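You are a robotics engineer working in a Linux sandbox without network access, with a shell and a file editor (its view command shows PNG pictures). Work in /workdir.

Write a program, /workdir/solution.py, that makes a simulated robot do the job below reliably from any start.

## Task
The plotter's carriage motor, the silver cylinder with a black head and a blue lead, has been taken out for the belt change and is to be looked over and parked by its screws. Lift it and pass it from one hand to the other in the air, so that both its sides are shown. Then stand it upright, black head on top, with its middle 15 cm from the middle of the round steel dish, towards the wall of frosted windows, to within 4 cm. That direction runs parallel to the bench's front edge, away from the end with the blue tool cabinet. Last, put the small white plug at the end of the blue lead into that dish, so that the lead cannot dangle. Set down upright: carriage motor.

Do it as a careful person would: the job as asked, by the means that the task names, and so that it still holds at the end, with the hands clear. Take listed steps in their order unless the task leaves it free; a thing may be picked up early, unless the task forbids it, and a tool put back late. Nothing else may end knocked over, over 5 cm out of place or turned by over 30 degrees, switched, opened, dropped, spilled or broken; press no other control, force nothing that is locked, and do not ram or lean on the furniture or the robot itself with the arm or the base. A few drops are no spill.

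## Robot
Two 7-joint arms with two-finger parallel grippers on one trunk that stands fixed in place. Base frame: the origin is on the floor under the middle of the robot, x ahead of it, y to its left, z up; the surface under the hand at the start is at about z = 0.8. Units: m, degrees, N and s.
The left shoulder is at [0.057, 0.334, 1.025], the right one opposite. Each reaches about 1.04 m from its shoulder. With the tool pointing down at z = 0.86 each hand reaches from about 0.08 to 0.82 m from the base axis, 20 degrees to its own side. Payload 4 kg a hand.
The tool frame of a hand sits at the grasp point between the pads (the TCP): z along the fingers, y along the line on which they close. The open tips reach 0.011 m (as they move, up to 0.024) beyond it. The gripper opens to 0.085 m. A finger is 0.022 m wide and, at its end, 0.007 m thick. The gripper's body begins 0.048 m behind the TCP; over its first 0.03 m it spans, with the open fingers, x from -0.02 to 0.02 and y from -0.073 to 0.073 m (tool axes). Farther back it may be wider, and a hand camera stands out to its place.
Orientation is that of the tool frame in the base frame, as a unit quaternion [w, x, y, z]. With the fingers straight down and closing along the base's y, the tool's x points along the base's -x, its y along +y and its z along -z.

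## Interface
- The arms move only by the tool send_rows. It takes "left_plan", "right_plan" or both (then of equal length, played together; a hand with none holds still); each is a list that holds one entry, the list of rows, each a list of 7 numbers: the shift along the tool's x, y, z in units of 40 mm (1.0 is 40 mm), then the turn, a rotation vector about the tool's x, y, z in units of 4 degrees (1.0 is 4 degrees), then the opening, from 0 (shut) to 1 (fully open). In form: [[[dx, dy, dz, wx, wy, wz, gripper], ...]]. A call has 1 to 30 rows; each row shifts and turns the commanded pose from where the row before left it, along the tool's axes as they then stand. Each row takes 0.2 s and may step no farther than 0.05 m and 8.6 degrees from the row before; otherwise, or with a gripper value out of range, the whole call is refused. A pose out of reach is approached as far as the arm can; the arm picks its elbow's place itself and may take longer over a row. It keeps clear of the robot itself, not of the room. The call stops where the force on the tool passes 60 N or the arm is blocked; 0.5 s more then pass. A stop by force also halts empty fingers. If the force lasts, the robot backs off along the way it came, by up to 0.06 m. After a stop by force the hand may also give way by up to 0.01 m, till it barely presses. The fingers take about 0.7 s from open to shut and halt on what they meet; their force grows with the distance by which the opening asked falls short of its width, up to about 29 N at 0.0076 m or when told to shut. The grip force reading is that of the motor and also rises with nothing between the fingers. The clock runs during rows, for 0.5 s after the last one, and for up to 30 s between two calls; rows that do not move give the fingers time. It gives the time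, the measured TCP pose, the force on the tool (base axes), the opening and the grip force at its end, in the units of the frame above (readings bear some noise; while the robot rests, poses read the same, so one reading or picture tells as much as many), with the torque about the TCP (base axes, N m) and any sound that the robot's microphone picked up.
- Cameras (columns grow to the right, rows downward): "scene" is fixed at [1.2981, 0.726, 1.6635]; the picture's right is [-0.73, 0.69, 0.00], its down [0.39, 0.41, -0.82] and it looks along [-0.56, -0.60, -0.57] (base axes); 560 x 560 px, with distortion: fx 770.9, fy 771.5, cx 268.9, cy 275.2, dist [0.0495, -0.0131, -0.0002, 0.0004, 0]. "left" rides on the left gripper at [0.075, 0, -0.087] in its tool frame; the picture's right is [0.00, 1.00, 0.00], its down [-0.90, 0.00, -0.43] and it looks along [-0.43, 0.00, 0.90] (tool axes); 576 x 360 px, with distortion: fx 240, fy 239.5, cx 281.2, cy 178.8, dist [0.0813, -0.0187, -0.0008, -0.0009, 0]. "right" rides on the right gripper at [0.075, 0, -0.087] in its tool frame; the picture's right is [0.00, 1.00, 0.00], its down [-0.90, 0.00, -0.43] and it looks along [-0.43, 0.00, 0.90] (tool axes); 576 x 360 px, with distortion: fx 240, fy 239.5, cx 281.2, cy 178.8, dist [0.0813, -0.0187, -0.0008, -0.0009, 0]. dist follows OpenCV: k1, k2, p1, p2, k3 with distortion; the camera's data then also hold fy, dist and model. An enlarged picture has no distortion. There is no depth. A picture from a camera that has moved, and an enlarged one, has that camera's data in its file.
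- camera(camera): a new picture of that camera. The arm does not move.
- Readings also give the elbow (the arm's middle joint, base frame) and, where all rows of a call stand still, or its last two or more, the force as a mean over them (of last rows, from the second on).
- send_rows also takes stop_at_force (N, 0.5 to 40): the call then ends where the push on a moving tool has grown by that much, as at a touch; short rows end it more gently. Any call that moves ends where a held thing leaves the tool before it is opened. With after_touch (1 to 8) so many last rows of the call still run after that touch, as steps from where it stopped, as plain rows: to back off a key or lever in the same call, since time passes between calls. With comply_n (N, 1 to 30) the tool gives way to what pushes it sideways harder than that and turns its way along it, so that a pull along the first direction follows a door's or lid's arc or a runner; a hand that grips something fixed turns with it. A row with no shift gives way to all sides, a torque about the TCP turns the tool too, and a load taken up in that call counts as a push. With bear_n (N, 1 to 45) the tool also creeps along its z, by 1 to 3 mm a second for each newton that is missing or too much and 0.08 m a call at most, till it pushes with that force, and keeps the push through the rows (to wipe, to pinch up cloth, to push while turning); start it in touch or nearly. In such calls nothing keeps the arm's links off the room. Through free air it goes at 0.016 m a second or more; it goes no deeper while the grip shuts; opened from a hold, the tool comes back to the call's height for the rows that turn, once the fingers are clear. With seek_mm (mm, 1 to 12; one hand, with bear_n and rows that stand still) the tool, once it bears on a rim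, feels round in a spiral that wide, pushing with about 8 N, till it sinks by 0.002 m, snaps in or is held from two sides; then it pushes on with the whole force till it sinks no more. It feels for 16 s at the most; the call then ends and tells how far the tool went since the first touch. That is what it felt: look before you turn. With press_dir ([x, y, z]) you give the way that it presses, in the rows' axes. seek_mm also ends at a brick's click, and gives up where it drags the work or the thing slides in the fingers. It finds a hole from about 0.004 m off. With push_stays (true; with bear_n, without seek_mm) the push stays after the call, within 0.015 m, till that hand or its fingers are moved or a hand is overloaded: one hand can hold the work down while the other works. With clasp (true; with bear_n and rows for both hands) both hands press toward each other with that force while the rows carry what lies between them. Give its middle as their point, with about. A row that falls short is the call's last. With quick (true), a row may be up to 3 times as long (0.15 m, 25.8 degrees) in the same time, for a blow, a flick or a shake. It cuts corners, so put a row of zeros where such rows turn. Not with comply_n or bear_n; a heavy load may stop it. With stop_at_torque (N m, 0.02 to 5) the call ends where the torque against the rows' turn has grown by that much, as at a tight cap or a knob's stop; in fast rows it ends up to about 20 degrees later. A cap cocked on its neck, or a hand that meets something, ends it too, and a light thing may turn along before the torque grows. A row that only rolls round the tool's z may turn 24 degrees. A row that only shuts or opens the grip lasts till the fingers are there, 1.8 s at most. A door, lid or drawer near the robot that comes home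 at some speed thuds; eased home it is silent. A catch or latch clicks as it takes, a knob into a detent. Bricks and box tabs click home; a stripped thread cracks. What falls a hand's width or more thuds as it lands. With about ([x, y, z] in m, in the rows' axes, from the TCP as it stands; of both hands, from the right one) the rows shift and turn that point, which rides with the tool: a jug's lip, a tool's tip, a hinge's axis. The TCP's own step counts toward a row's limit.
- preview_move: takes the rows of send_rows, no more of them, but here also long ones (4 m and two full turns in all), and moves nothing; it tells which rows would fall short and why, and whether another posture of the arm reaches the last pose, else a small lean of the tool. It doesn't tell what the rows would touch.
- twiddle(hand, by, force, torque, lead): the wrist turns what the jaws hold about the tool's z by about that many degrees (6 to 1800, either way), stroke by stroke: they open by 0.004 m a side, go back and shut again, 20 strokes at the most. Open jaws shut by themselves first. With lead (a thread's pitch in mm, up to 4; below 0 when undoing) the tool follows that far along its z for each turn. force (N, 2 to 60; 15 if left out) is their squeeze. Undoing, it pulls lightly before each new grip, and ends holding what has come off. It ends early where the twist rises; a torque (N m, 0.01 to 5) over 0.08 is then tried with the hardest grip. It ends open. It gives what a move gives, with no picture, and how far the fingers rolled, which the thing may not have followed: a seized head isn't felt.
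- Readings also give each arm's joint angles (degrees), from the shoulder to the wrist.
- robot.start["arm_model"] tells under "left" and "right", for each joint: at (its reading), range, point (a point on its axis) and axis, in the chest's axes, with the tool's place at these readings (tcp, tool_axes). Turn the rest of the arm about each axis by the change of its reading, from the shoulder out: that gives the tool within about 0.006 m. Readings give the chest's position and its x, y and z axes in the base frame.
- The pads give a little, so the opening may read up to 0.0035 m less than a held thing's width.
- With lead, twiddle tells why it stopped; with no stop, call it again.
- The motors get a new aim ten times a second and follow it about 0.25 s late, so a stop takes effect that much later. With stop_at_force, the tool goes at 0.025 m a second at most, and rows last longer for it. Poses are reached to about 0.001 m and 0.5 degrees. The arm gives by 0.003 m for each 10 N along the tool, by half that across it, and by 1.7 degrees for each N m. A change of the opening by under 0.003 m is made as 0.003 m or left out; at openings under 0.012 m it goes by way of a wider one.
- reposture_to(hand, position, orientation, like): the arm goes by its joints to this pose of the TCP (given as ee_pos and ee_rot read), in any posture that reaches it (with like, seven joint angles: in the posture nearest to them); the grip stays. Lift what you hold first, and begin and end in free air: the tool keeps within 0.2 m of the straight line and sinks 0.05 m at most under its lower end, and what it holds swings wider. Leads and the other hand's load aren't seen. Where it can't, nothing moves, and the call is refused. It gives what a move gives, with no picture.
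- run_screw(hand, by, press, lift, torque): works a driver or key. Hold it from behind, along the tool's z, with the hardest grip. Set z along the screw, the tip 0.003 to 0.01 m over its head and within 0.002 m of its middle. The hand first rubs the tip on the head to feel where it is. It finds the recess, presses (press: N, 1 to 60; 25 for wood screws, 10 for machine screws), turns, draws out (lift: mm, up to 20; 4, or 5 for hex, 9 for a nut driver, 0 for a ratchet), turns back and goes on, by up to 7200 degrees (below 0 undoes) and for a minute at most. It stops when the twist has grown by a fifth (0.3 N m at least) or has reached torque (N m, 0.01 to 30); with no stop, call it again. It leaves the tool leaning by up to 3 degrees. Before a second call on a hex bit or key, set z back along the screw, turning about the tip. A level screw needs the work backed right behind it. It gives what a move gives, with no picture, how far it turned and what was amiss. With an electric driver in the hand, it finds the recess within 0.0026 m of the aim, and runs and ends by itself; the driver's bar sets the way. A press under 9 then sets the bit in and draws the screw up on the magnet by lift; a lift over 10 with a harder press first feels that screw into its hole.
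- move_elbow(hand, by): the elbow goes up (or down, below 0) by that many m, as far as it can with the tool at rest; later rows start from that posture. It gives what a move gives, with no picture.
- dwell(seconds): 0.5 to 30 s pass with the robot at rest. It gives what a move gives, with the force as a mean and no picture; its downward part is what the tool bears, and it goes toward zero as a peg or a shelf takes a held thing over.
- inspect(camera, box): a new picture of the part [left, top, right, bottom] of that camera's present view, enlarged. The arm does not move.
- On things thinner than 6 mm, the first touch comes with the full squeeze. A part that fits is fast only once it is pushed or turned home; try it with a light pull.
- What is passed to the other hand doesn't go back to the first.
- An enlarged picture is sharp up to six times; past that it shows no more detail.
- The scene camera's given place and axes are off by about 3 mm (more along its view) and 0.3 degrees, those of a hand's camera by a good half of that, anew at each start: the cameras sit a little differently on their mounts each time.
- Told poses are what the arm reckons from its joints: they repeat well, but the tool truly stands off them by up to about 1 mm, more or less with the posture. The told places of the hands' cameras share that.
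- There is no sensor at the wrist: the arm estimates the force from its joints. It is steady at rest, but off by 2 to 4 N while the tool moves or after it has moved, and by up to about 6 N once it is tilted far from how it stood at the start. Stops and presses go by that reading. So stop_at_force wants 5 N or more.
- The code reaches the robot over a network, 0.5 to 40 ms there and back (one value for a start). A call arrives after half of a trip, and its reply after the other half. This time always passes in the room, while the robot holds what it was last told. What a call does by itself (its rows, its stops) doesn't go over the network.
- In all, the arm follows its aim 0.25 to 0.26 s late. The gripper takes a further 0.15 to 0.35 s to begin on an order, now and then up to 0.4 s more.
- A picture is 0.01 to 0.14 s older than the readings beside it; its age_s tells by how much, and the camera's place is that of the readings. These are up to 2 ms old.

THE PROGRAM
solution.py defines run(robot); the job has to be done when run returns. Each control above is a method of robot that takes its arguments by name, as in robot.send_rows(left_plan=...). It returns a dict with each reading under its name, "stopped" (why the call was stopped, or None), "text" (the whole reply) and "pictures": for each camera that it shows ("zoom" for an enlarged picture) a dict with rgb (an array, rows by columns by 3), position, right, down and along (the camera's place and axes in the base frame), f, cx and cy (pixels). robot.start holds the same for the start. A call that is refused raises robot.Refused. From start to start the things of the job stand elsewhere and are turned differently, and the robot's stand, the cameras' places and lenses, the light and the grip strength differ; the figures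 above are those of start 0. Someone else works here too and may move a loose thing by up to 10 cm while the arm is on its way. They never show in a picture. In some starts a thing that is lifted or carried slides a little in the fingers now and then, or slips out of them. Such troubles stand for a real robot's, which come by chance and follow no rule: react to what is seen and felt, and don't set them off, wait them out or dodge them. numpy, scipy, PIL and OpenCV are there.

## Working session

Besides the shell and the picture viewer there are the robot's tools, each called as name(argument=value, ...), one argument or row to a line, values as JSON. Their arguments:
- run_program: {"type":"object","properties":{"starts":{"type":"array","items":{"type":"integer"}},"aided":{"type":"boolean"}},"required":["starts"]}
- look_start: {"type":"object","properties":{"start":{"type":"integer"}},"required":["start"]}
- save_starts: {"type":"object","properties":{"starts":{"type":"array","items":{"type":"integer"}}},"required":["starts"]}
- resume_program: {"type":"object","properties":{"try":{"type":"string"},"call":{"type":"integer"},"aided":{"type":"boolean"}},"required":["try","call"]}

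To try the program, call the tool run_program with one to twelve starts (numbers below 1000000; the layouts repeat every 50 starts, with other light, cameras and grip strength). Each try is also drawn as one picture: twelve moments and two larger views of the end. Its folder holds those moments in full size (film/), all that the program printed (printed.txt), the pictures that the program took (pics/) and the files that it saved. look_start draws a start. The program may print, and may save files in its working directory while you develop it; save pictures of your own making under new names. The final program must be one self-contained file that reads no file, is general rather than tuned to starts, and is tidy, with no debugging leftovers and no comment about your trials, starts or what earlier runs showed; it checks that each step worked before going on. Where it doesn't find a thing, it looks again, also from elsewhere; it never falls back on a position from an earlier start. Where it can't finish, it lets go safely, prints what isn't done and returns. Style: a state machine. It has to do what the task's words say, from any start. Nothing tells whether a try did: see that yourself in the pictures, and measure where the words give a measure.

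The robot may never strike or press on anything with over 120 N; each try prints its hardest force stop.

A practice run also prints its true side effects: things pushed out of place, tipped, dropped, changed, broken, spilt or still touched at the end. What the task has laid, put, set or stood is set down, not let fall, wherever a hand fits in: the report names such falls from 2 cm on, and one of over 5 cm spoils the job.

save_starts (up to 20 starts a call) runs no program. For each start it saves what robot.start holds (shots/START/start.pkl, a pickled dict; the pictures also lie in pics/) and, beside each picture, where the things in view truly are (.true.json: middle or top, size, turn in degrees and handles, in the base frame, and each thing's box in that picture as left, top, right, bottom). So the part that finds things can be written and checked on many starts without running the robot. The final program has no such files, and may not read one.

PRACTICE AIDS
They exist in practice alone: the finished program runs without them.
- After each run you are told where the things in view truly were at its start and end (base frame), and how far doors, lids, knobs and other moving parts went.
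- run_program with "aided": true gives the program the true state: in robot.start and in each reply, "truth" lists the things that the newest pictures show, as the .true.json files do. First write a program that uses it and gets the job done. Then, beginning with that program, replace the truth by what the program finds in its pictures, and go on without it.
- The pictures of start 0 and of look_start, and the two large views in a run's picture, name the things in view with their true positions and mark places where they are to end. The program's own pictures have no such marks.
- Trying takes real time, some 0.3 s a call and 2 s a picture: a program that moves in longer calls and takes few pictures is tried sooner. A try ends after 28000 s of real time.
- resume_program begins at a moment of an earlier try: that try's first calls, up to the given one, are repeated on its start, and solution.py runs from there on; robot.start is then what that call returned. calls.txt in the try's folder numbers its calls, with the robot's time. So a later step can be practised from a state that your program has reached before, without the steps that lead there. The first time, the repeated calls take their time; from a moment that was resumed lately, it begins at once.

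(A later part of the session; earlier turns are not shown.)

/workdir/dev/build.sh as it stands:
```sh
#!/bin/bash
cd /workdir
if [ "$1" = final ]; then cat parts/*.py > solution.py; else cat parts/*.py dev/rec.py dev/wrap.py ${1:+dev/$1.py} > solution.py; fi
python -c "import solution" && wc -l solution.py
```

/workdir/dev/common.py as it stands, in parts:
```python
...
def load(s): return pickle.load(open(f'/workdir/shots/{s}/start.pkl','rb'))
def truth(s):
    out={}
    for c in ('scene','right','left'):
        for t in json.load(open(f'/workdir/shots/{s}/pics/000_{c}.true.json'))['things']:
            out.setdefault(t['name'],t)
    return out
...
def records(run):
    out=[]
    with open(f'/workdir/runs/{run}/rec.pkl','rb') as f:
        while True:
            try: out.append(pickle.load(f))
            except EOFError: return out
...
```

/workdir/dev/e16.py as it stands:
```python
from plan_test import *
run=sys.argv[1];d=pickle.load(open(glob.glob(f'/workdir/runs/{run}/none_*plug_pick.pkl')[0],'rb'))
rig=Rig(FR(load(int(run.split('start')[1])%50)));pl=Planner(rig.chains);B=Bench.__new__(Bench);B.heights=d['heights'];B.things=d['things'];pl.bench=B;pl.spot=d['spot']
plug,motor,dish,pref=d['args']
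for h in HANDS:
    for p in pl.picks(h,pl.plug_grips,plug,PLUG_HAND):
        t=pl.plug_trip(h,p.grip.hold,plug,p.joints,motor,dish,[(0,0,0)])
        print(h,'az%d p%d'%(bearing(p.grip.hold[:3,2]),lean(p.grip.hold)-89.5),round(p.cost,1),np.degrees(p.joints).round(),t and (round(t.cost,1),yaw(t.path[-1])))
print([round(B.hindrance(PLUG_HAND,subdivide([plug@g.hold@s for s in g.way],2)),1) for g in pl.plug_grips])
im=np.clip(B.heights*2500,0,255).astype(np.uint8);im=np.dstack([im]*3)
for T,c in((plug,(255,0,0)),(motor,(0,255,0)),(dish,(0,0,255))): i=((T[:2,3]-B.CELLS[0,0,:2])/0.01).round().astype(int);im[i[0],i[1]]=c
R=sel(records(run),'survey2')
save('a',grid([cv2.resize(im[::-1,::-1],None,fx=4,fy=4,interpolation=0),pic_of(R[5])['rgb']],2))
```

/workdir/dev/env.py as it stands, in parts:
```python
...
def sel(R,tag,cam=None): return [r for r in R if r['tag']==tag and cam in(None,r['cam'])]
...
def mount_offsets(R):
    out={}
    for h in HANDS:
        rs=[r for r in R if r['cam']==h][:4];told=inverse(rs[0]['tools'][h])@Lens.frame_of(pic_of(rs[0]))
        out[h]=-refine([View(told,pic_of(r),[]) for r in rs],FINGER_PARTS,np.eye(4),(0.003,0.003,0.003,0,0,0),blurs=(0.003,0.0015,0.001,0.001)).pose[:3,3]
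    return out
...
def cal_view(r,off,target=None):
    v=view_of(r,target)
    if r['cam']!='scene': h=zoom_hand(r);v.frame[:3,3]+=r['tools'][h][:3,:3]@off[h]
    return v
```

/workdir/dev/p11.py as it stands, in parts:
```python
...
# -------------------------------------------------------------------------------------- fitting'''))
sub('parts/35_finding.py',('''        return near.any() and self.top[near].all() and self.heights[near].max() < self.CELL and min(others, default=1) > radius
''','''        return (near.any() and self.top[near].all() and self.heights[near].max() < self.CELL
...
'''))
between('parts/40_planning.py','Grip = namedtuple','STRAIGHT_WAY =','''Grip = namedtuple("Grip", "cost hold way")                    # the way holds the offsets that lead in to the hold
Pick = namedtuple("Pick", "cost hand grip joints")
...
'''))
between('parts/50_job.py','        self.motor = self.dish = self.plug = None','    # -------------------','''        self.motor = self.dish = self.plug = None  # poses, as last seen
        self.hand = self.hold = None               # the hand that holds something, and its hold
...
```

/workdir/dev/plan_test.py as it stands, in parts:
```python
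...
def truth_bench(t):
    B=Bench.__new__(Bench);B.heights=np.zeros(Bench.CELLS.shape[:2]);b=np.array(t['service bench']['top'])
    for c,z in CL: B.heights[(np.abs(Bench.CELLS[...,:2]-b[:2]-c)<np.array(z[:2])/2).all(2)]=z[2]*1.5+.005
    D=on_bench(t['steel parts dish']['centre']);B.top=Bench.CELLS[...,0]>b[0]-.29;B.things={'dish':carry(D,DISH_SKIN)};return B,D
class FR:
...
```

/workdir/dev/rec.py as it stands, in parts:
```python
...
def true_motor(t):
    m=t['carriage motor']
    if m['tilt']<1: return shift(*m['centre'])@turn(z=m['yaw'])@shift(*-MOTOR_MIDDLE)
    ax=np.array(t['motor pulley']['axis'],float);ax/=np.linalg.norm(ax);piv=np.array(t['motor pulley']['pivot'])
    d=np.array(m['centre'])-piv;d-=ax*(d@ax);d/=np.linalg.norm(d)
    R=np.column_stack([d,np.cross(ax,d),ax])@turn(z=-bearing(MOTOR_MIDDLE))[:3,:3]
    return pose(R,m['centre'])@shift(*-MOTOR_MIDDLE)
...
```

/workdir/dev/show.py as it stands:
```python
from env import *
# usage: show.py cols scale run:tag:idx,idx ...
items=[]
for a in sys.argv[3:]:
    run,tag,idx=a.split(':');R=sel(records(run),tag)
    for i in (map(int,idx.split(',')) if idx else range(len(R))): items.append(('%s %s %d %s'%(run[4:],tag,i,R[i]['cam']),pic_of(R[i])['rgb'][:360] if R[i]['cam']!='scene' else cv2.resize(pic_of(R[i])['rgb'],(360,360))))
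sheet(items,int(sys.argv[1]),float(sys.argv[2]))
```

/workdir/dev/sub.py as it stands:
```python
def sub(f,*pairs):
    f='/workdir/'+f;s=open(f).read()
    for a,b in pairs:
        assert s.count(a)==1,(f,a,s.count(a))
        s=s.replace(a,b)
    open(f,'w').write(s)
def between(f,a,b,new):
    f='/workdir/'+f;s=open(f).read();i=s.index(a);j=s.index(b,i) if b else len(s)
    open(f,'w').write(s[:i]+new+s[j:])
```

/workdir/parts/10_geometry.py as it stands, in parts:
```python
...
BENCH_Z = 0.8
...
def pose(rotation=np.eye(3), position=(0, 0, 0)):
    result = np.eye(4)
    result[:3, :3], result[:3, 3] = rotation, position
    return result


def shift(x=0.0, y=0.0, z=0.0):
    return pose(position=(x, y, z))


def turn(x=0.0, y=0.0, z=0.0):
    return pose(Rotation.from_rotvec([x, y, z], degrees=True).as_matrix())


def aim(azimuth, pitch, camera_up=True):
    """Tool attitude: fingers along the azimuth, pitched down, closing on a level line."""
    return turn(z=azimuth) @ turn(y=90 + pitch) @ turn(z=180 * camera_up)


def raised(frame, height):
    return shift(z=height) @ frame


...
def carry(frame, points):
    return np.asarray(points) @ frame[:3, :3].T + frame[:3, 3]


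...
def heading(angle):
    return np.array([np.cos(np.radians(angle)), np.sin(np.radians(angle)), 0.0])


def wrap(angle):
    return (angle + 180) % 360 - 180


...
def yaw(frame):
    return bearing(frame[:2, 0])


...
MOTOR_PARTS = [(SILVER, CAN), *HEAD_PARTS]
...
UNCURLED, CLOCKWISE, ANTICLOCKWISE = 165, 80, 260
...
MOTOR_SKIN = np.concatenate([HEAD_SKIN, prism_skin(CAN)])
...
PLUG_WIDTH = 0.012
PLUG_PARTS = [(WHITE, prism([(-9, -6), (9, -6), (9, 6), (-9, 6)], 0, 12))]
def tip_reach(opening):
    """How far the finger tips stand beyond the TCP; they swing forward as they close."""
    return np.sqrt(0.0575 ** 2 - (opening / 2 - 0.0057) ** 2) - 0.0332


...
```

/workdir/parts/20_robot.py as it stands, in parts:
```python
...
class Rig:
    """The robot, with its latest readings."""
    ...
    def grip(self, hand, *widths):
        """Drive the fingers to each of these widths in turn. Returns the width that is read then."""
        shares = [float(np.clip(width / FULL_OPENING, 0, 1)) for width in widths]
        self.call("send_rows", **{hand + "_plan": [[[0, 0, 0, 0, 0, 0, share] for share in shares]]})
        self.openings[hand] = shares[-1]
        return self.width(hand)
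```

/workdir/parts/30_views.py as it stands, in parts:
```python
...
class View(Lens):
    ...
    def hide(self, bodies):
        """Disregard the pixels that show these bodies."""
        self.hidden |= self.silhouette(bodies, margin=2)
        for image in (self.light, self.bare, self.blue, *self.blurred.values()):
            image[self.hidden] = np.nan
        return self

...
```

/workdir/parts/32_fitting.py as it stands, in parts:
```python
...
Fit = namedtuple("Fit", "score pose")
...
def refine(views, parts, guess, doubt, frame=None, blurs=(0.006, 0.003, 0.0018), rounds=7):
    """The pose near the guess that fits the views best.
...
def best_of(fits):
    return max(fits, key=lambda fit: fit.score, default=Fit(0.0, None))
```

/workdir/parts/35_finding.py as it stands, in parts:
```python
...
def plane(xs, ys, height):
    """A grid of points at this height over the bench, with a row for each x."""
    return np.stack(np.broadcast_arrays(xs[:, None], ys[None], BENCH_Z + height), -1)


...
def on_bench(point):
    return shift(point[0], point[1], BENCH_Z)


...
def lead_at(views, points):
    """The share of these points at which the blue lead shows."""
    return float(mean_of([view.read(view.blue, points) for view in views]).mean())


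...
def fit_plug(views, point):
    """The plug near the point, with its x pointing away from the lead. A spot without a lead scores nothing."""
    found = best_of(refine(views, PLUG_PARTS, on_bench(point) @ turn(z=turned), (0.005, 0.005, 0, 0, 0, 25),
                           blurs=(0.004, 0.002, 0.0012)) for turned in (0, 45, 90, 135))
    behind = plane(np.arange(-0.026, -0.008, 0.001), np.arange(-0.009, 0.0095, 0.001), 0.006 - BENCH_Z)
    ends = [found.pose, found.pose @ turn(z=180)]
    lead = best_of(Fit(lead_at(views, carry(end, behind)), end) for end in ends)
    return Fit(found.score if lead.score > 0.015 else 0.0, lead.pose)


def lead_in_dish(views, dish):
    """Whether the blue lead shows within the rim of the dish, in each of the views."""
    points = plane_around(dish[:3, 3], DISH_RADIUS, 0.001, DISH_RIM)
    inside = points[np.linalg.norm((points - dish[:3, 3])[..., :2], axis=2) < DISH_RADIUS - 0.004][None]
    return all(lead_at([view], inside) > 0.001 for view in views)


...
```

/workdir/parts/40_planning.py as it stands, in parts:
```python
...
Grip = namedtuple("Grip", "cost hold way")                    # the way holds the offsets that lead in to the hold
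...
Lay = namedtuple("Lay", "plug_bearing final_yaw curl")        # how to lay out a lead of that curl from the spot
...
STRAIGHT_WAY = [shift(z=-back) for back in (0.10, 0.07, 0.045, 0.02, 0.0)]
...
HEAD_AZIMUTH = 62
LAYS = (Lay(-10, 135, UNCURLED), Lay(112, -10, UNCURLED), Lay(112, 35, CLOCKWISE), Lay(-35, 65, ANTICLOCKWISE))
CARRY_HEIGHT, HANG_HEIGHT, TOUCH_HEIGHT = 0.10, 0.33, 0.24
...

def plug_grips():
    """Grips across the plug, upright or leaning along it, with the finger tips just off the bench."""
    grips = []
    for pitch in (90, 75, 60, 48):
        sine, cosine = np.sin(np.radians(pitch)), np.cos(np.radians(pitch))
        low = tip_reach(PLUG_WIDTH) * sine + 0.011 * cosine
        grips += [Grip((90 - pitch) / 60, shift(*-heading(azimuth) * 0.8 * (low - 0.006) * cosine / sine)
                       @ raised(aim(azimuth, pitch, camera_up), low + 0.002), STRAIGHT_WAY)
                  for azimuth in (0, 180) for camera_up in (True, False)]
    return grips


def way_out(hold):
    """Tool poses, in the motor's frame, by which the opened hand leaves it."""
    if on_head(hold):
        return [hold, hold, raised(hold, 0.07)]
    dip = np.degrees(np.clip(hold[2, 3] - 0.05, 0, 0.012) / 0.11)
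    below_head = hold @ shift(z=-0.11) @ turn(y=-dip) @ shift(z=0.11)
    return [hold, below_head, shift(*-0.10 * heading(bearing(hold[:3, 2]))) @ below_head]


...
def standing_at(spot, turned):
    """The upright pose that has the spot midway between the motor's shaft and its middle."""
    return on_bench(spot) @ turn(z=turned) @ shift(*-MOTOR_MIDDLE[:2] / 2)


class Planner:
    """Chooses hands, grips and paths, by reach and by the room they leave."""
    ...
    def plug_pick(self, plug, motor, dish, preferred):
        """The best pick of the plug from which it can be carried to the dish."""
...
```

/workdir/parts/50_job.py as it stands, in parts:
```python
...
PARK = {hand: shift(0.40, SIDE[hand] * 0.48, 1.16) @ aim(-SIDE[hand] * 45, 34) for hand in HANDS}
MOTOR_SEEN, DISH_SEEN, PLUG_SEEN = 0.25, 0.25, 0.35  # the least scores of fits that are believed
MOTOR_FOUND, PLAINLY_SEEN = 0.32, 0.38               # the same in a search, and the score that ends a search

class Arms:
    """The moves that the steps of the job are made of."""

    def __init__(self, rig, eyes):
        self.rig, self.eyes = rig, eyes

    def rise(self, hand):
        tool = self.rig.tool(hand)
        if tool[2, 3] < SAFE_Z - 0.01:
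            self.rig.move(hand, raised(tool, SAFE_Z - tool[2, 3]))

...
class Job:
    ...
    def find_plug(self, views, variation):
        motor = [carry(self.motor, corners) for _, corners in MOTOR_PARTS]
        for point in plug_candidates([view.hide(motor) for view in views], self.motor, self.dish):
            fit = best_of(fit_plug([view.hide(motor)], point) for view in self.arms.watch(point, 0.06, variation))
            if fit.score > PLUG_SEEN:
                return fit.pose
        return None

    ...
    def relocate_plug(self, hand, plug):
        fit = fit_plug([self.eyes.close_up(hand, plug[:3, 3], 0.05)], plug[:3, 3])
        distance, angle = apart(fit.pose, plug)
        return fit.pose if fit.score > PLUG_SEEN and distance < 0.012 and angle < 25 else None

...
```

run_program(
  starts=[85,137,188,1003,1055,1106,1209,1311],
  aided=true,
)

```text
start 85: the program ran to its end; ended at 266 s after 166 calls; force stops 0; side effects: none; picture: runs/022_start85/film.png
truly, at the start (base frame, m): carriage motor middle [0.819, 0.026, 0.859], turned 93.0 degrees; service bench top [0.72, 0.07, 0.8], turned -90.0 degrees; motor lead plug middle [0.749, 0.175, 0.806], turned 90.0 degrees; steel parts dish middle [0.58, -0.08, 0.813], turned -90.0 degrees; cover screw middle [0.57, -0.083, 0.807], turned -135.0 degrees; cover screw middle [0.59, -0.099, 0.807], turned 100.0 degrees; cover screw middle [0.589, -0.058, 0.807], turned -130.0 degrees; star screwdriver middle [0.534, -0.35, 0.813], turned -90.0 degrees; foam swab middle [0.695, -0.242, 0.806], turned -87.0 degrees; felt oiler middle [0.678, -0.405, 0.807], turned -87.0 degrees; right bench drawer middle [0.56, -0.351, 0.691], slid to 0.0 (shut 0.0, open 0.33); tension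 spring middle [0.779, 0.037, 0.912], turned 93.0 degrees
truly, at the end (base frame, m): carriage motor middle [0.576, 0.079, 0.859], turned 58.0 degrees; service bench top [0.72, 0.07, 0.8], turned -90.0 degrees; motor lead plug middle [0.591, -0.061, 0.815], turned 123.0 degrees; steel parts dish middle [0.58, -0.08, 0.813], turned -90.0 degrees; star screwdriver middle [0.534, -0.35, 0.813], turned -90.0 degrees
truly, parts that move: right bench drawer slides from 0 (shut) to 330 (open) mm: 0 at the start, 0 to 0 on the way, 0 at the end; motor pulley turns from 0 (shut) to 360 (open) degrees: -0 at the start, -0 to -0 on the way, -0 at the end; middle bench drawer slides from 0 (shut) to 330 (open) mm: 0 at the start, 0 to 0 on the way, 0 at the end; volts dial turns from 0 (shut) to 240 (open) degrees: 0 at the start, 0 to 0 on the way, 0 at the end; tester power switch turns from -12 (shut) to 12 (open) degrees: -12 at the start, -12 to -12 on the way, -12 at the end
s fm cm pm cm pm sm s fp lp s f t266

start 137: the program ran to its end; ended at 273 s after 158 calls; force stops 0; side effects: none; picture: runs/022_start137/film.png
truly, at the start (base frame, m): carriage motor middle [0.792, -0.013, 0.859], turned 107.0 degrees; service bench top [0.72, 0.02, 0.8], turned -90.0 degrees; motor lead plug middle [0.749, 0.125, 0.806], turned 90.0 degrees; steel parts dish middle [0.58, -0.13, 0.813], turned -90.0 degrees; cover screw middle [0.57, -0.133, 0.807], turned -135.0 degrees; cover screw middle [0.59, -0.149, 0.807], turned 100.0 degrees; cover screw middle [0.589, -0.108, 0.807], turned -130.0 degrees; star screwdriver middle [0.534, -0.4, 0.813], turned -90.0 degrees; sponge middle [0.735, 0.3, 0.816]; foam swab middle [0.695, -0.292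, 0.806], turned -87.0 degrees; tension spring middle [0.752, -0.012, 0.912], turned 107.0 degrees
truly, at the end (base frame, m): carriage motor middle [0.575, 0.029, 0.859], turned 58.0 degrees; service bench top [0.72, 0.02, 0.8], turned -90.0 degrees; motor lead plug middle [0.58, -0.116, 0.814], turned 74.0 degrees; steel parts dish middle [0.579, -0.13, 0.813], turned -89.0 degrees; star screwdriver middle [0.534, -0.4, 0.813], turned -90.0 degrees; felt oiler middle [0.678, -0.455, 0.807], turned -87.0 degrees
truly, parts that move: motor pulley turns from 0 (shut) to 360 (open) degrees: -0 at the start, -0 to -0 on the way, -0 at the end; volts dial turns from 0 (shut) to 240 (open) degrees: 0 at the start, 0 to 0 on the way, 0 at the end; middle bench drawer slides from 0 (shut) to 330 (open) mm: 0 at the start, 0 to 0 on the way, 0 at the end; tester power switch turns from -12 (shut) to 12 (open) degrees: -12 at the start, -12 to -12 on the way, -12 at the end; right bench drawer slides from 0 (shut) to 330 (open) mm: 0 at the start, 0 to 0 on the way, 0 at the end
s fm cm pm sm s fp lp s f t273

start 188: the program ran to its end; ended at 339 s after 189 calls; force stops 0; side effects: none; picture: runs/022_start188/film.png
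truly, at the start (base frame, m): carriage motor middle [0.855, 0.016, 0.859], turned 13.0 degrees; service bench top [0.77, 0.02, 0.8], turned -90.0 degrees; motor lead plug middle [0.758, -0.166, 0.806], turned -167.0 degrees; steel parts dish middle [0.63, -0.13, 0.813], turned -90.0 degrees; cover screw middle [0.62, -0.133, 0.807], turned -135.0 degrees; cover screw middle [0.639, -0.108, 0.807], turned -130.0 degrees; cover screw middle [0.64, -0.149, 0.807], turned 100.0 degrees; sponge middle [0.785, 0.3, 0.816]; left bench drawer middle [0.61, 0.441, 0.691], slid to 0.0 (shut 0.0, open 0.33); star screwdriver middle [0.584, -0.4, 0.813], turned -90.0 degrees; rear mount screw middle [0.828, 0.027, 0.908], turned 13.0 degrees; middle bench drawer middle [0.61, 0.02, 0.691], slid to 0.0 (shut 0.0, open 0.33); motor lead middle [0.752, -0.045, 0.803]; tension spring middle [0.859, 0.056, 0.912], turned 13.0 degrees; left mount screw middle [0.828, -0.011, 0.908], turned 13.0 degrees; foam swab middle [0.745, -0.292, 0.806], turned -87.0 degrees
truly, at the end (base frame, m): carriage motor middle [0.634, 0.023, 0.859], turned -13.0 degrees; service bench top [0.77, 0.02, 0.8], turned -90.0 degrees; motor lead plug middle [0.644, -0.125, 0.816], turned -73.0 degrees; steel parts dish middle [0.63, -0.13, 0.813], turned -90.0 degrees; star screwdriver middle [0.584, -0.4, 0.813], turned -90.0 degrees
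truly, parts that move: left bench drawer slides from 0 (shut) to 330 (open) mm: 0 at the start, 0 to 0 on the way, 0 at the end; middle bench drawer slides from 0 (shut) to 330 (open) mm: 0 at the start, 0 to 0 on the way, 0 at the end; motor pulley turns from 0 (shut) to 360 (open) degrees: -0 at the start, -0 to -0 on the way, -0 at the end; volts dial turns from 0 (shut) to 240 (open) degrees: 0 at the start, 0 to 0 on the way, 0 at the end; tester power switch turns from -12 (shut) to 12 (open) degrees: -12 at the start, -12 to -12 on the way, -12 at the end; right bench drawer slides from 0 (shut) to 330 (open) mm: 0 at the start, 0 to 0 on the way, 0 at the end
s fm cm pm sm s fp s fp lp s f t338

start 1003: the program ran to its end; ended at 271 s after 159 calls; force stops 0; side effects: none; picture: runs/022_start1003/film.png
truly, at the start (base frame, m): carriage motor middle [0.861, 0.057, 0.859], turned 49.0 degrees; service bench top [0.77, 0.07, 0.8], turned -90.0 degrees; motor lead plug middle [0.888, -0.147, 0.806], turned -132.0 degrees; steel parts dish middle [0.63, -0.08, 0.813], turned -90.0 degrees; cover screw middle [0.62, -0.083, 0.807], turned -135.0 degrees; cover screw middle [0.64, -0.099, 0.807], turned 100.0 degrees; cover screw middle [0.639, -0.058, 0.807], turned -130.0 degrees; star screwdriver middle [0.584, -0.35, 0.813], turned -90.0 degrees; foam swab middle [0.745, -0.242, 0.806], turned -87.0 degrees; felt oiler middle [0.728, -0.405, 0.807], turned -87.0 degrees; right bench drawer middle [0.61, -0.351, 0.691], slid to 0.0 (shut 0.0, open 0.33); motor lead middle [0.813, -0.052, 0.803]; rear mount screw middle [0.833, 0.05, 0.908], turned 49.0 degrees; left mount screw middle [0.855, 0.02, 0.908], turned 49.0 degrees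; motor pulley middle [0.865, 0.04, 0.92], turned to -0.0 degrees (shut 0.0, open 360.0)
truly, at the end (base frame, m): carriage motor middle [0.633, 0.077, 0.859], turned -15.0 degrees; service bench top [0.77, 0.07, 0.8], turned -90.0 degrees; motor lead plug middle [0.639, -0.072, 0.816], turned -86.0 degrees; steel parts dish middle [0.63, -0.08, 0.813], turned -90.0 degrees; star screwdriver middle [0.584, -0.35, 0.813], turned -90.0 degrees
truly, parts that move: right bench drawer slides from 0 (shut) to 330 (open) mm: 0 at the start, 0 to 0 on the way, 0 at the end; motor pulley turns from 0 (shut) to 360 (open) degrees: -0 at the start, -0 to -0 on the way, 0 at the end; middle bench drawer slides from 0 (shut) to 330 (open) mm: 0 at the start, 0 to 0 on the way, 0 at the end; tester power switch turns from -12 (shut) to 12 (open) degrees: -12 at the start, -12 to -12 on the way, -12 at the end; left bench drawer slides from 0 (shut) to 330 (open) mm: 0 at the start, 0 to 0 on the way, 0 at the end; volts dial turns from 0 (shut) to 240 (open) degrees: 0 at the start, 0 to 0 on the way, 0 at the end
s fm cm pm sm s fp lp s f t271

start 1055: the program ran to its end; ended at 254 s after 158 calls; force stops 0; side effects: none; picture: runs/022_start1055/film.png
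truly, at the start (base frame, m): carriage motor middle [0.666, 0.134, 0.859], turned 117.0 degrees; service bench top [0.72, 0.02, 0.8], turned -90.0 degrees; motor lead plug middle [0.865, 0.083, 0.806], turned -63.0 degrees; steel parts dish middle [0.58, -0.13, 0.813], turned -90.0 degrees; tension spring middle [0.625, 0.129, 0.912], turned 117.0 degrees; right mount screw middle [0.669, 0.144, 0.908], turned 117.0 degrees; rear mount screw middle [0.662, 0.105, 0.908], turned 117.0 degrees; motor pulley middle [0.683, 0.131, 0.92], turned to -0.0 degrees (shut 0.0, open 360.0); left mount screw middle [0.699, 0.114, 0.908], turned 117.0 degrees; cover screw middle [0.57, -0.133, 0.807], turned -135.0 degrees; cover screw middle [0.59, -0.149, 0.807], turned 100.0 degrees; cover screw middle [0.589, -0.108, 0.807], turned -130.0 degrees; star screwdriver middle [0.534, -0.4, 0.813], turned -90.0 degrees; foam swab middle [0.695, -0.292, 0.806], turned -87.0 degrees; sponge middle [0.735, 0.3, 0.816]; middle bench drawer middle [0.56, 0.02, 0.691], slid to 0.0 (shut 0.0, open 0.33)
truly, at the end (base frame, m): carriage motor middle [0.571, 0.015, 0.859], turned 150.0 degrees; service bench top [0.72, 0.02, 0.8], turned -90.0 degrees; motor lead plug middle [0.602, -0.13, 0.814], turned -158.0 degrees; steel parts dish middle [0.58, -0.13, 0.813], turned -90.0 degrees; star screwdriver middle [0.534, -0.4, 0.813], turned -90.0 degrees; felt oiler middle [0.678, -0.455, 0.807], turned -87.0 degrees
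truly, parts that move: motor pulley turns from 0 (shut) to 360 (open) degrees: -0 at the start, -0 to -0 on the way, -0 at the end; middle bench drawer slides from 0 (shut) to 330 (open) mm: 0 at the start, 0 to 0 on the way, 0 at the end; volts dial turns from 0 (shut) to 240 (open) degrees: 0 at the start, 0 to 0 on the way, 0 at the end; tester power switch turns from -12 (shut) to 12 (open) degrees: -12 at the start, -12 to -12 on the way, -12 at the end; left bench drawer slides from 0 (shut) to 330 (open) mm: 0 at the start, 0 to 0 on the way, 0 at the end
s fm cm pm sm s fp lp s f t254

start 1106: the program ran to its end; ended at 480 s after 284 calls; force stops 0; side effects: none; picture: runs/022_start1106/film.png
truly, at the start (base frame, m): carriage motor middle [0.812, -0.049, 0.859], turned 167.0 degrees; service bench top [0.77, 0.02, 0.8], turned -90.0 degrees; motor lead plug middle [0.978, 0.073, 0.806], turned -13.0 degrees; steel parts dish middle [0.63, -0.13, 0.813], turned -90.0 degrees; cover screw middle [0.62, -0.133, 0.807], turned -135.0 degrees; cover screw middle [0.64, -0.149, 0.807], turned 100.0 degrees; cover screw middle [0.639, -0.108, 0.807], turned -130.0 degrees; tension spring middle [0.79, -0.083, 0.912], turned 167.0 degrees; star screwdriver middle [0.584, -0.4, 0.813], turned -90.0 degrees
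truly, at the end (base frame, m): carriage motor middle [0.619, 0.016, 0.859], turned 149.0 degrees; service bench top [0.77, 0.02, 0.8], turned -90.0 degrees; motor lead plug middle [0.632, -0.147, 0.815], turned -177.0 degrees; steel parts dish middle [0.63, -0.13, 0.813], turned -90.0 degrees; star screwdriver middle [0.584, -0.4, 0.813], turned -90.0 degrees
truly, parts that move: motor pulley turns from 0 (shut) to 360 (open) degrees: -0 at the start, -0 to -0 on the way, -0 at the end; volts dial turns from 0 (shut) to 240 (open) degrees: 0 at the start, 0 to 0 on the way, 0 at the end; tester power switch turns from -12 (shut) to 12 (open) degrees: -12 at the start, -12 to -12 on the way, -12 at the end; middle bench drawer slides from 0 (shut) to 330 (open) mm: 0 at the start, 0 to 0 on the way, 0 at the end; left bench drawer slides from 0 (shut) to 330 (open) mm: 0 at the start, 0 to 0 on the way, 0 at the end; right bench drawer slides from 0 (shut) to 330 (open) mm: 0 at the start, 0 to 0 on the way, 0 at the end
s fm cm sm s fm cm pm cm pm sm s fp fm cm sm s fp lp s f t480

start 1209: the program ran to its end; ended at 278 s after 158 calls; force stops 0; side effects: none; picture: runs/022_start1209/film.png
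truly, at the start (base frame, m): carriage motor middle [0.783, -0.129, 0.859], turned 10.0 degrees; service bench top [0.72, -0.03, 0.8], turned -90.0 degrees; motor lead plug middle [0.678, -0.306, 0.806], turned -170.0 degrees; steel parts dish middle [0.58, -0.18, 0.813], turned -90.0 degrees; star screwdriver middle [0.534, -0.45, 0.813], turned -90.0 degrees; cover screw middle [0.57, -0.183, 0.807], turned -135.0 degrees; cover screw middle [0.59, -0.199, 0.807], turned 100.0 degrees; cover screw middle [0.589, -0.158, 0.807], turned -130.0 degrees; rear mount screw middle [0.757, -0.117, 0.908], turned 10.0 degrees; tension spring middle [0.79, -0.089, 0.912], turned 10.0 degrees; foam swab middle [0.695, -0.342, 0.806], turned -87.0 degrees; left mount screw middle [0.756, -0.155, 0.908], turned 10.0 degrees; motor pulley middle [0.776, -0.145, 0.92], turned to -0.0 degrees (shut 0.0, open 360.0); felt oiler middle [0.678, -0.505, 0.807], turned -87.0 degrees; sponge middle [0.735, 0.25, 0.816]
truly, at the end (base frame, m): carriage motor middle [0.584, -0.027, 0.859], turned -9.0 degrees; service bench top [0.72, -0.03, 0.8], turned -90.0 degrees; motor lead plug middle [0.59, -0.168, 0.814], turned -45.0 degrees; steel parts dish middle [0.58, -0.18, 0.813], turned -90.0 degrees; star screwdriver middle [0.534, -0.45, 0.813], turned -90.0 degrees; felt oiler middle [0.678, -0.505, 0.807], turned -87.0 degrees
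truly, parts that move: motor pulley turns from 0 (shut) to 360 (open) degrees: -0 at the start, -0 to -0 on the way, -0 at the end; volts dial turns from 0 (shut) to 240 (open) degrees: 0 at the start, 0 to 0 on the way, 0 at the end; tester power switch turns from -12 (shut) to 12 (open) degrees: -12 at the start, -12 to -12 on the way, -12 at the end; middle bench drawer slides from 0 (shut) to 330 (open) mm: 0 at the start, 0 to 0 on the way, 0 at the end; left bench drawer slides from 0 (shut) to 330 (open) mm: 0 at the start, 0 to 0 on the way, 0 at the end
s fm cm pm sm s fp lp s f t278

start 1311: the program ran to its end; ended at 260 s after 158 calls; force stops 0; side effects: none; picture: runs/022_start1311/film.png
truly, at the start (base frame, m): carriage motor middle [0.772, -0.091, 0.859], turned 173.0 degrees; service bench top [0.72, 0.02, 0.8], turned -90.0 degrees; motor lead plug middle [0.925, 0.048, 0.806], turned -7.0 degrees; steel parts dish middle [0.58, -0.13, 0.813], turned -90.0 degrees; cover screw middle [0.57, -0.133, 0.807], turned -135.0 degrees; cover screw middle [0.59, -0.149, 0.807], turned 100.0 degrees; cover screw middle [0.589, -0.108, 0.807], turned -130.0 degrees; star screwdriver middle [0.534, -0.4, 0.813], turned -90.0 degrees; tension spring middle [0.754, -0.128, 0.912], turned 173.0 degrees; foam swab middle [0.695, -0.292, 0.806], turned -87.0 degrees; middle bench drawer middle [0.56, 0.02, 0.691], slid to 0.0 (shut 0.0, open 0.33); motor pulley middle [0.784, -0.078, 0.92], turned to -0.0 degrees (shut 0.0, open 360.0); sponge middle [0.735, 0.3, 0.816]; rear mount screw middle [0.794, -0.11, 0.908], turned 173.0 degrees
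truly, at the end (base frame, m): carriage motor middle [0.571, 0.015, 0.859], turned 164.0 degrees; service bench top [0.72, 0.02, 0.8], turned -90.0 degrees; motor lead plug middle [0.611, -0.148, 0.814], turned -137.0 degrees; steel parts dish middle [0.58, -0.13, 0.813], turned -90.0 degrees; star screwdriver middle [0.534, -0.4, 0.813], turned -90.0 degrees
truly, parts that move: middle bench drawer slides from 0 (shut) to 330 (open) mm: 0 at the start, 0 to 0 on the way, 0 at the end; motor pulley turns from 0 (shut) to 360 (open) degrees: -0 at the start, -0 to 0.1 on the way, 0.1 at the end; volts dial turns from 0 (shut) to 240 (open) degrees: 0 at the start, 0 to 0 on the way, 0 at the end; tester power switch turns from -12 (shut) to 12 (open) degrees: -12 at the start, -12 to -12 on the way, -12 at the end; right bench drawer slides from 0 (shut) to 330 (open) mm: 0 at the start, 0 to 0 on the way, 0 at the end
s fm cm pm sm s fp lp s f t260
```

```bash
cd /workdir; grep -H "PREVIEW\|REFUSED\|other arm" runs/022_*/log.txt | cut -c5-170 | head; grep "fetch_plug\|lay_plug\|survey2  *fit_plug" runs/022_start188/log.txt | cut -c1-150; echo; grep -v "candidates\|fit_standing\|fit_resting\|fit_dish\|fit_held\|POSTURE\|STOPPED" runs/022_start1106/log.txt | cut -c1-130 | sed -n 3,32p; cd dev; python e16.py 022_start1106
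```

```text
/022_start188/log.txt:118.5 pass_motor1 REFUSED reposture_to it found no way there; nothing moved
177.7 survey2    fit_plug 0.70 [525, 213, 800] y46 t0 err(0,-2,-3 t0 y-90)
177.7 survey2    fit_plug 0.00 [526, 220, 800] y140 t0 err(1,5,-3 t0 y3)
177.7 fetch_plug1   PLAN plug_pick 1.8 left az0 p75
198.7 fetch_plug1    fit_plug 0.00 [524, 218, 800] y142 t0 err(-1,3,-3 t0 y6)
198.7 fetch_plug1 -> SURVEY cpu 1 w 0.0343 0.0851 true M [620, 11, 800] y-13 t0 P [0.525, 0.215, 0.809]
232.5 fetch_plug2   PLAN plug_pick 1.9 left az0 p75
257.7 fetch_plug2    fit_plug 0.67 [524, 214, 800] y41 t0 err(-1,-1,-3 t0 y-95)
260.4 fetch_plug2    fit_plug 0.67 [524, 215, 800] y41 t0 err(-1,-0,-3 t0 y-95)
267.0 fetch_plug2 -> LAY_PLUG cpu 1 w 0.0139 0.0851 true M [620, 11, 800] y-13 t0 P [0.525, 0.215, 0.852]
267.0 lay_plug1    dish_candidates 0.36 [631, -125, 800] y0 t0 err(1,5,0 t0 y0)
267.0 lay_plug1    dish_candidates 0.27 [1044, -144, 800] y0 t0 err(414,-14,0 t0 y0)
267.0 lay_plug1    dish_candidates 0.24 [1054, -183, 800] y0 t0 err(424,-53,0 t0 y0)
267.0 lay_plug1    fit_dish 0.36 [631, -125, 800] y0 t0 err(1,5,0 t0 y0)
267.0 lay_plug1   PLAN plug_trip 1.3 end [651, -129, 815] y-18 t0
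286.8 lay_plug1 -> SURVEY cpu 0 w 0.0224 0.0851 true M [620, 11, 800] y-13 t0 P [0.644, -0.125, 0.816]

76.7 fetch_motor1 -> CARRY_MOTOR cpu 21 w 0.0853 0.0473 true M [815, -38, 870] y166 t9 P [0.978, 0.072, 0.806]
76.7 carry_motor1   PLAN route_to_pass None
76.7 carry_motor1   PLAN route_to_stand 1.5 end [680, 10, 900] y165 t0 lay(-10, 135, 165) j[49, 39, -1, 124, -46, -61, 10]
88.3 carry_motor1 -> STAND_MOTOR cpu 1 w 0.0853 0.0473 true M [676, 15, 897] y165 t4 P [0.834, -0.017, 0.811]
88.3 stand_motor1   PLAN stand 0.3 end [639, 23, 800] y150 t0
104.8 stand_motor1 -> SURVEY cpu 1 w 0.0853 0.0680 true M [637, 25, 800] y150 t0 P [0.823, -0.01, 0.808]
133.4 survey2 -> FETCH_MOTOR cpu 6 w 0.0853 0.0848 true M [637, 25, 800] y150 t0 P [0.823, -0.01, 0.808] seen [637, 25, 800] y150 
133.4 fetch_motor2   PLAN motor_pick 1.3 right az-160 p18
170.2 fetch_motor2 -> CARRY_MOTOR cpu 7 w 0.0853 0.0473 true M [637, 26, 895] y149 t1 P [0.823, -0.013, 0.808]
170.2 carry_motor2   PLAN route_to_pass 1.1 end [660, 14, 900] y149 t12 lay(-10, 135, 165) j[57, 55, -10, 108, -71, -83, 22] take 
183.2 carry_motor2 -> PASS_MOTOR cpu 1 w 0.0853 0.0473 true M [663, 16, 891] y151 t11 P [0.82, -0.026, 0.811]
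183.2 pass_motor1 -> CARRY_MOTOR cpu 0 w 0.0853 0.0473 true M [663, 16, 891] y150 t11 P [0.819, -0.026, 0.811]
183.2 carry_motor3   PLAN route_to_pass 2.5 end [660, 14, 900] y149 t12 lay(-10, 135, 165) j[56, 53, -11, 111, -69, -82, 22] take 
185.7 carry_motor3 -> PASS_MOTOR cpu 1 w 0.0853 0.0473 true M [659, 17, 897] y150 t10 P [0.819, -0.017, 0.81]
227.5 pass_motor2 -> STAND_MOTOR cpu 1 w 0.0592 0.0853 true M [657, 14, 894] y152 t11 P [0.817, -0.015, 0.806]
227.5 stand_motor2   PLAN stand 0.5 end [640, 20, 800] y135 t0
244.0 stand_motor2 -> SURVEY cpu 1 w 0.0792 0.0853 true M [639, 19, 800] y134 t0 P [0.812, -0.016, 0.809]
274.2 survey3    fit_plug 0.59 [813, -19, 800] y-90 t0 err(1,-3,-3 t0 y-99)
274.2 survey3    fit_plug 0.50 [814, -13, 800] y-83 t0 err(2,3,-3 t0 y-92)
274.2 survey3 -> FETCH_PLUG cpu 6 w 0.0853 0.0853 true M [639, 19, 800] y134 t0 P [0.812, -0.016, 0.809] seen [639, 20, 800] y135 
274.2 fetch_plug1   PLAN plug_pick None
274.2 fetch_plug1 -> FETCH_MOTOR cpu 0 w 0.0853 0.0853 true M [639, 19, 800] y134 t0 P [0.812, -0.016, 0.809]
274.2 fetch_motor3   PLAN motor_pick 3.0 left az160 p27
307.4 fetch_motor3 -> CARRY_MOTOR cpu 3 w 0.0477 0.0853 true M [634, 30, 866] y141 t15 P [0.815, -0.016, 0.808]
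307.4 carry_motor4   PLAN route_to_stand 2.9 end [680, 11, 900] y150 t0 lay(-10, 135, 165) j[-15, 42, -19, 119, 62, -50, -12]
319.6 carry_motor4 -> STAND_MOTOR cpu 1 w 0.0473 0.0853 true M [676, 15, 897] y155 t7 P [0.822, -0.012, 0.807]
319.6 stand_motor3   PLAN stand 0.5 end [639, 23, 800] y150 t0
336.1 stand_motor3 -> SURVEY cpu 1 w 0.0672 0.0853 true M [636, 23, 800] y149 t0 P [0.816, -0.013, 0.808]
370.0 survey4    fit_plug 0.43 [818, -16, 800] y-113 t0 err(2,-3,-2 t0 y-94)
370.0 survey4    fit_plug 0.46 [818, -7, 800] y-107 t0 err(2,6,-2 t0 y-88)
[np.float64(0.3), np.float64(0.3), np.float64(0.3), np.float64(0.3), np.float64(0.3), np.float64(0.3), np.float64(0.3), np.float64(0.3), np.float64(0.4), np.float64(0.4), np.float64(0.4), np.float64(0.4), np.float64(0.4), np.float64(0.4), np.float64(0.4), np.float64(0.4)]
```

```bash
cd /workdir/dev; cat > p12.py <<'E'
from sub import *
between('parts/40_planning.py','def plug_grips():','def way_out','''def plug_grips():
    """Grips across the plug, upright or leaning along it, with the finger tips just off the bench.

    A skewed grip reaches further and turns the plug into line as it closes.
    """
    grips = []
    for pitch, skew in [(90, 0), *itertools.product((75, 60, 48), (0, -25, 25))]:
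        sine, cosine = np.sin(np.radians(pitch)), np.cos(np.radians(pitch))
        low = tip_reach(PLUG_WIDTH) * sine + 0.011 * cosine
        for azimuth, camera_up in itertools.product((skew, skew + 180), (True, False)):
            back = -heading(azimuth) * 0.8 * (low - 0.006) * cosine / sine
            hold = shift(*back) @ raised(aim(azimuth, pitch, camera_up), low + 0.002)
            grips.append(Grip((90 - pitch) / 60 + abs(skew) / 20, hold, STRAIGHT_WAY))
    return grips


''')
sub('parts/40_planning.py',("Lay(-10, 135, UNCURLED)","Lay(-22, 135, UNCURLED)"))
between('parts/35_finding.py','    found = best_of(refine(views, PLUG_PARTS','\n\ndef lead_in_dish','''    behind = plane(np.arange(-0.026, -0.008, 0.001), np.arange(-0.009, 0.0095, 0.001), 0.006 - BENCH_Z)
    fits = []
    for turned in (0, 45, 90, 135):
        body = refine(views, PLUG_PARTS, on_bench(point) @ turn(z=turned), (0.005, 0.005, 0, 0, 0, 25),
                      blurs=(0.004, 0.002, 0.0012))
        lead = best_of(Fit(lead_at(views, carry(end, behind)), end) for end in (body.pose, body.pose @ turn(z=180)))
        fits.append(Fit(body.score if lead.score > 0.015 else 0.0, lead.pose))
    return best_of(fits)
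''')
E
python p12.py; cat > e18.py <<'E'
from plan_test import *
for s in (33,38,8):
    rig=Rig(FR(load(s)));pl=Planner(rig.chains);pl.bench,D=truth_bench(truth(s));spot=D[:3,3]+(0,.15,0)
    for b,y in ((-22,140),(112,-10)):
        M=standing_at(spot,y);pl.bench.things['motor']=carry(M,MOTOR_SKIN);out=[];t0=time.time()
        for dy in range(-120,121,30):
            P=on_bench(spot+0.205*heading(b))@turn(z=b+dy)
            p=pl.plug_pick(P,M,D,'right');out.append(p and '%s%.1f/%d'%(p.hand[0],p.cost,p.grip.cost*10))
        print(s,b,*out,'%.0fs'%(time.time()-t0))
E
export OMP_NUM_THREADS=1; python e18.py > /tmp/pa.txt & python plan_test.py 3 8 14 26 29 30 38 39 9 31 2>&1; wait; cat /tmp/pa.txt
```

```text
3 l az270 3.0 1.5 seated 2.4 1.1 re 0.8 15s |
8 l az290 3.8 2.3 seated 3.0 1.5 re 1.4 13s |
14 l az270 2.6 1.3 seated 1.9 0.9 re 1.5 18s |
26 l az270 2.7 1.1 seated 2.0 0.9 re 1.5 18s |
29 l az270 2.5 1.2 seated 1.9 0.9 re 1.8 16s |
30 l az270 3.1 1.8 seated 2.4 1.1 re 1.8 14s |
38 r az19 3.0 2.6 seated 3.1 0.9 re 0.6 19s |
39 l az270 2.9 1.4 seated 2.1 1.0 re 1.8 12s |
9 r az40 2.1 1.8 seated 1.8 1.0 re 0.8 12s |
31 r az180 1.8 1.1 seated 1.3 0.8 re 1.0 20s |
33 -22 r1.5/5 r2.4/5 r3.9/19 r3.3/17 r2.2/5 r1.8/5 r2.0/5 r3.9/17 r5.6/17 6s
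33 112 r1.3/2 r1.4/2 r1.4/2 r1.5/2 r1.8/2 r1.9/0 r1.4/2 r1.2/2 r1.1/2 6s
38 -22 r1.6/5 r2.4/7 r4.0/19 l3.7/5 r2.5/5 r1.9/5 r2.1/5 r3.9/5 r6.1/19 6s
38 112 r1.8/2 r1.4/2 r1.4/2 r1.7/2 r2.3/2 l2.9/2 r1.9/2 r1.3/2 r1.2/2 6s
8 -22 r1.7/7 r2.5/7 r4.1/19 l3.3/5 l3.1/5 r2.2/5 r2.3/5 r4.1/17 r6.2/19 6s
8 112 l2.2/2 r1.6/5 r1.7/5 r2.3/2 l2.6/0 l2.5/0 l2.4/0 r1.9/2 r1.6/5 9s
```

```bash
cd /workdir/dev; cat > e20.py <<'E'
from env import *
for run in sys.argv[1:]:
    run=run.split('/')[-1];R=records(run);off=mount_offsets(R);line=run[4:]
    tags=sorted({r['tag'] for r in R if r['tag'].startswith(('survey','fetch_plug'))})
    for tag in tags:
        Z=sel(R,tag,'zoom');Z=Z[4:] if tag[0]=='s' else Z
        for r in Z:
            t=r['truth'];v=cal_view(r,off,None);o,d=v.frame[:3,3],v.frame[:3,2];p=o+d*(0.808-o[2])/d[2]
            P=np.array(t['motor lead plug']['centre']);near=np.linalg.norm(P-p)<0.03
            if tag[0]=='f': p=P
            v=cal_view(r,off,p).hide([carry(true_motor(t),c) for _,c in MOTOR_PARTS]);f=fit_plug([v],p)
            if near or tag[0]=='f': line+=' %s%.2f(%d,%d)'%(tag[0],f.score,np.linalg.norm(f.pose[:2,3]-P[:2])*1000,wrap(2*(yaw(f.pose)-t['motor lead plug']['yaw']-90))/2)
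            elif f.score>0: line+=' FALSE%.2f'%f.score
    print(line,flush=True)
E
export OMP_NUM_THREADS=1; python e20.py ../runs/022* ../runs/019_start3* > /tmp/pa.txt 2>&1 & python e20.py ../runs/021* ../runs/019_start2* 2>&1; wait; cat /tmp/pa.txt
```

```text
start10 f0.67(0,-4) f0.67(0,0)
start13 f0.63(0,1) f0.55(0,3)
start14 f0.55(1,2) f0.51(1,0)
start35 f0.67(1,0) f0.67(1,1)
start37 f0.49(3,-2) f0.62(1,-2)
start38 f0.66(1,-75) f0.66(1,-70)
start39 f0.62(0,-1) f0.67(0,-4)
start8 f0.54(1,2) f0.50(0,5)
start26 f0.63(1,0) f0.67(1,-4)
start27 f0.54(0,5) f0.53(1,0)
start1003 f0.64(0,-9) f0.67(0,-5)
start1055 f0.68(2,4) f0.67(2,1)
start1106 f0.51(5,-4) f0.60(3,-1)
start1209 f0.40(7,-88) f0.38(9,87)
start1311 f0.53(1,-3) f0.61(1,-2)
start137 f0.68(1,-1) f0.67(1,-6)
start188 f0.44(2,-12) f0.67(1,-5) f0.67(1,-5)
start85 f0.67(2,0) f0.67(2,-1)
start33 f0.55(1,5) f0.58(2,0)
start34 f0.68(1,4) f0.67(2,3)
start35 f0.68(1,0) f0.67(1,2)
start36 f0.67(1,-6) f0.68(1,-6)
```

```bash
cd /workdir/dev; sed -i 's/o,d=v.frame\[:3,3\],v.frame\[:3,2\]/o,d=v.frame[:3,3],v.frame[:3,:3]@np.r_[(np.array(v.shape[::-1])\/2-v.centre)\/v.focal,1]/' e20.py; export OMP_NUM_THREADS=1; python e20.py ../runs/022* ../runs/019_start3* > /tmp/pa.txt 2>&1 & python e20.py ../runs/021* ../runs/019_start2* 2>&1; wait; cat /tmp/pa.txt; grep "fit_plug.*" ../runs/022_start1209/log.txt | head -4; grep "fetch_plug1 ->" ../runs/022_start1209/log.txt; python show.py 3 0.7 022_start1209:fetch_plug1:0,1 022_start1209:survey2:11 021_start38:fetch_plug2:0 022_start188:fetch_plug1:0 022_start1106:fetch_plug2:0
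```

```text
start10 f0.67(0,-4) f0.67(0,0) s0.57(2,4) s0.41(5,-1)
start13 f0.63(0,1) f0.55(0,3) s0.54(4,-6) s0.40(4,-4)
start14 f0.55(1,2) f0.51(1,0) s0.46(6,-4) s0.40(7,-4) FALSE0.18 FALSE0.22
start35 f0.67(1,0) f0.67(1,1) s0.55(2,0) s0.37(6,-6)
start37 f0.49(3,-2) f0.62(1,-2) s0.57(2,0) s0.45(5,-2)
start38 f0.66(1,-75) f0.66(1,-70) s0.65(1,-2) s0.43(8,2) s0.64(1,-72) s0.36(9,-77) FALSE0.05
start39 f0.62(0,-1) f0.67(0,-4) s0.65(1,1) s0.33(4,-4)
start8 f0.54(1,2) f0.50(0,5) s0.70(2,-2) s0.42(4,-2) FALSE0.06
start26 f0.63(1,0) f0.67(1,-4) s0.64(3,2) s0.32(6,13) FALSE0.01
start27 f0.54(0,5) f0.53(1,0) s0.56(1,1) s0.36(6,-4)
start1003 f0.64(0,-9) f0.67(0,-5) s0.68(3,-1) s0.36(5,1) FALSE0.07 FALSE0.19
start1055 f0.68(2,4) f0.67(2,1) s0.59(3,2) s0.39(3,-1) FALSE0.14
start1106 f0.51(5,-4) f0.60(3,-1) s0.59(3,-10) s0.51(4,-2) s0.43(4,-4) s0.46(7,1)
start1209 f0.40(7,-88) f0.38(9,87) s0.60(2,-87) s0.41(7,-87) FALSE0.02
start1311 f0.53(1,-3) f0.61(1,-2) s0.65(1,3) s0.35(3,-8)
start137 f0.68(1,-1) f0.67(1,-6) s0.63(1,2) s0.36(4,-3) FALSE0.16
start188 f0.44(2,-12) f0.67(1,-5) f0.67(1,-5) s0.70(4,0) s0.44(8,-8) s0.69(3,-2) s0.43(8,-1)
start85 f0.67(2,0) f0.67(2,-1) s0.65(2,0) s0.40(5,8)
start33 f0.55(1,5) f0.58(2,0) s0.58(2,3) s0.50(1,-2) FALSE0.12
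start34 f0.68(1,4) f0.67(2,3) s0.62(1,0) s0.41(5,6) FALSE0.28
start35 f0.68(1,0) f0.67(1,2) s0.59(3,0) s0.43(7,-6) FALSE0.04
start36 f0.67(1,-6) f0.68(1,-6) s0.46(4,0) s0.41(7,-3)
176.1 survey2    fit_plug 0.60 [476, 167, 800] y52 t0 err(-0,0,-1 t0 y2)
176.1 survey2    fit_plug 0.41 [480, 173, 800] y52 t0 err(4,6,-1 t0 y2)
198.1 fetch_plug1    fit_plug 0.39 [481, 173, 800] y52 t0 err(5,6,-1 t0 y2)
201.1 fetch_plug1    fit_plug 0.38 [482, 175, 800] y47 t0 err(6,8,-1 t0 y-3)
207.4 fetch_plug1 -> LAY_PLUG cpu 1 w 0.0117 0.0848 true M [571, -40, 800] y-9 t0 P [0.475, 0.167, 0.852]
```

View /workdir/view/a.png

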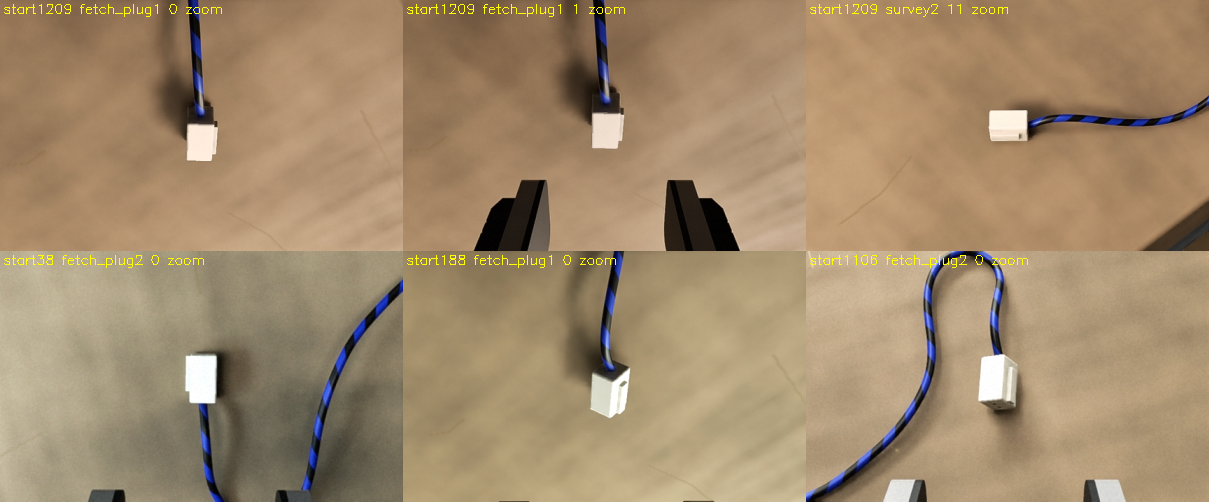

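```bash
cd /workdir/dev; cat > p13.py <<'E'
from sub import *
between('parts/50_job.py','MOTOR_SEEN, DISH_SEEN','\n\nclass Arms','''SEEN = 0.25                            # the least score of a fit that is believed
MOTOR_FOUND, PLUG_FOUND = 0.32, 0.35   # the same in a search among other things
PLAINLY_SEEN = 0.38                    # a score that ends the search for the motor
''')
sub('parts/50_job.py',("if fit.score > PLUG_SEEN:","if fit.score > PLUG_FOUND:"),("fit.score > PLUG_SEEN and","fit.score > SEEN and"))
E
python p13.py; sed -i -E 's/\b(MOTOR|DISH)_SEEN\b/SEEN/g' ../parts/50_job.py; grep -n "SEEN" ../parts/*.py | cut -c1-140; ./build.sh
```

```text
../parts/50_job.py:7:SEEN = 0.25                            # the least score of a fit that is believed
../parts/50_job.py:9:PLAINLY_SEEN = 0.38                    # a score that ends the search for the motor
../parts/50_job.py:187:            if fit.score > SEEN:
../parts/50_job.py:198:        if free.score > PLAINLY_SEEN:
../parts/50_job.py:212:            if fit.score > PLAINLY_SEEN:
../parts/50_job.py:228:        return fit.pose if fit.score > SEEN and distance < 0.012 and angle < 10 else None
../parts/50_job.py:233:        return fit.pose if fit.score > SEEN and distance < 0.012 and angle < 25 else None
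../parts/50_job.py:239:        if fit.score > max(SEEN, fit_dish(views, self.dish, 0.002).score + 0.12):
../parts/50_job.py:263:        if fit.score > SEEN:
1636 solution.py
```

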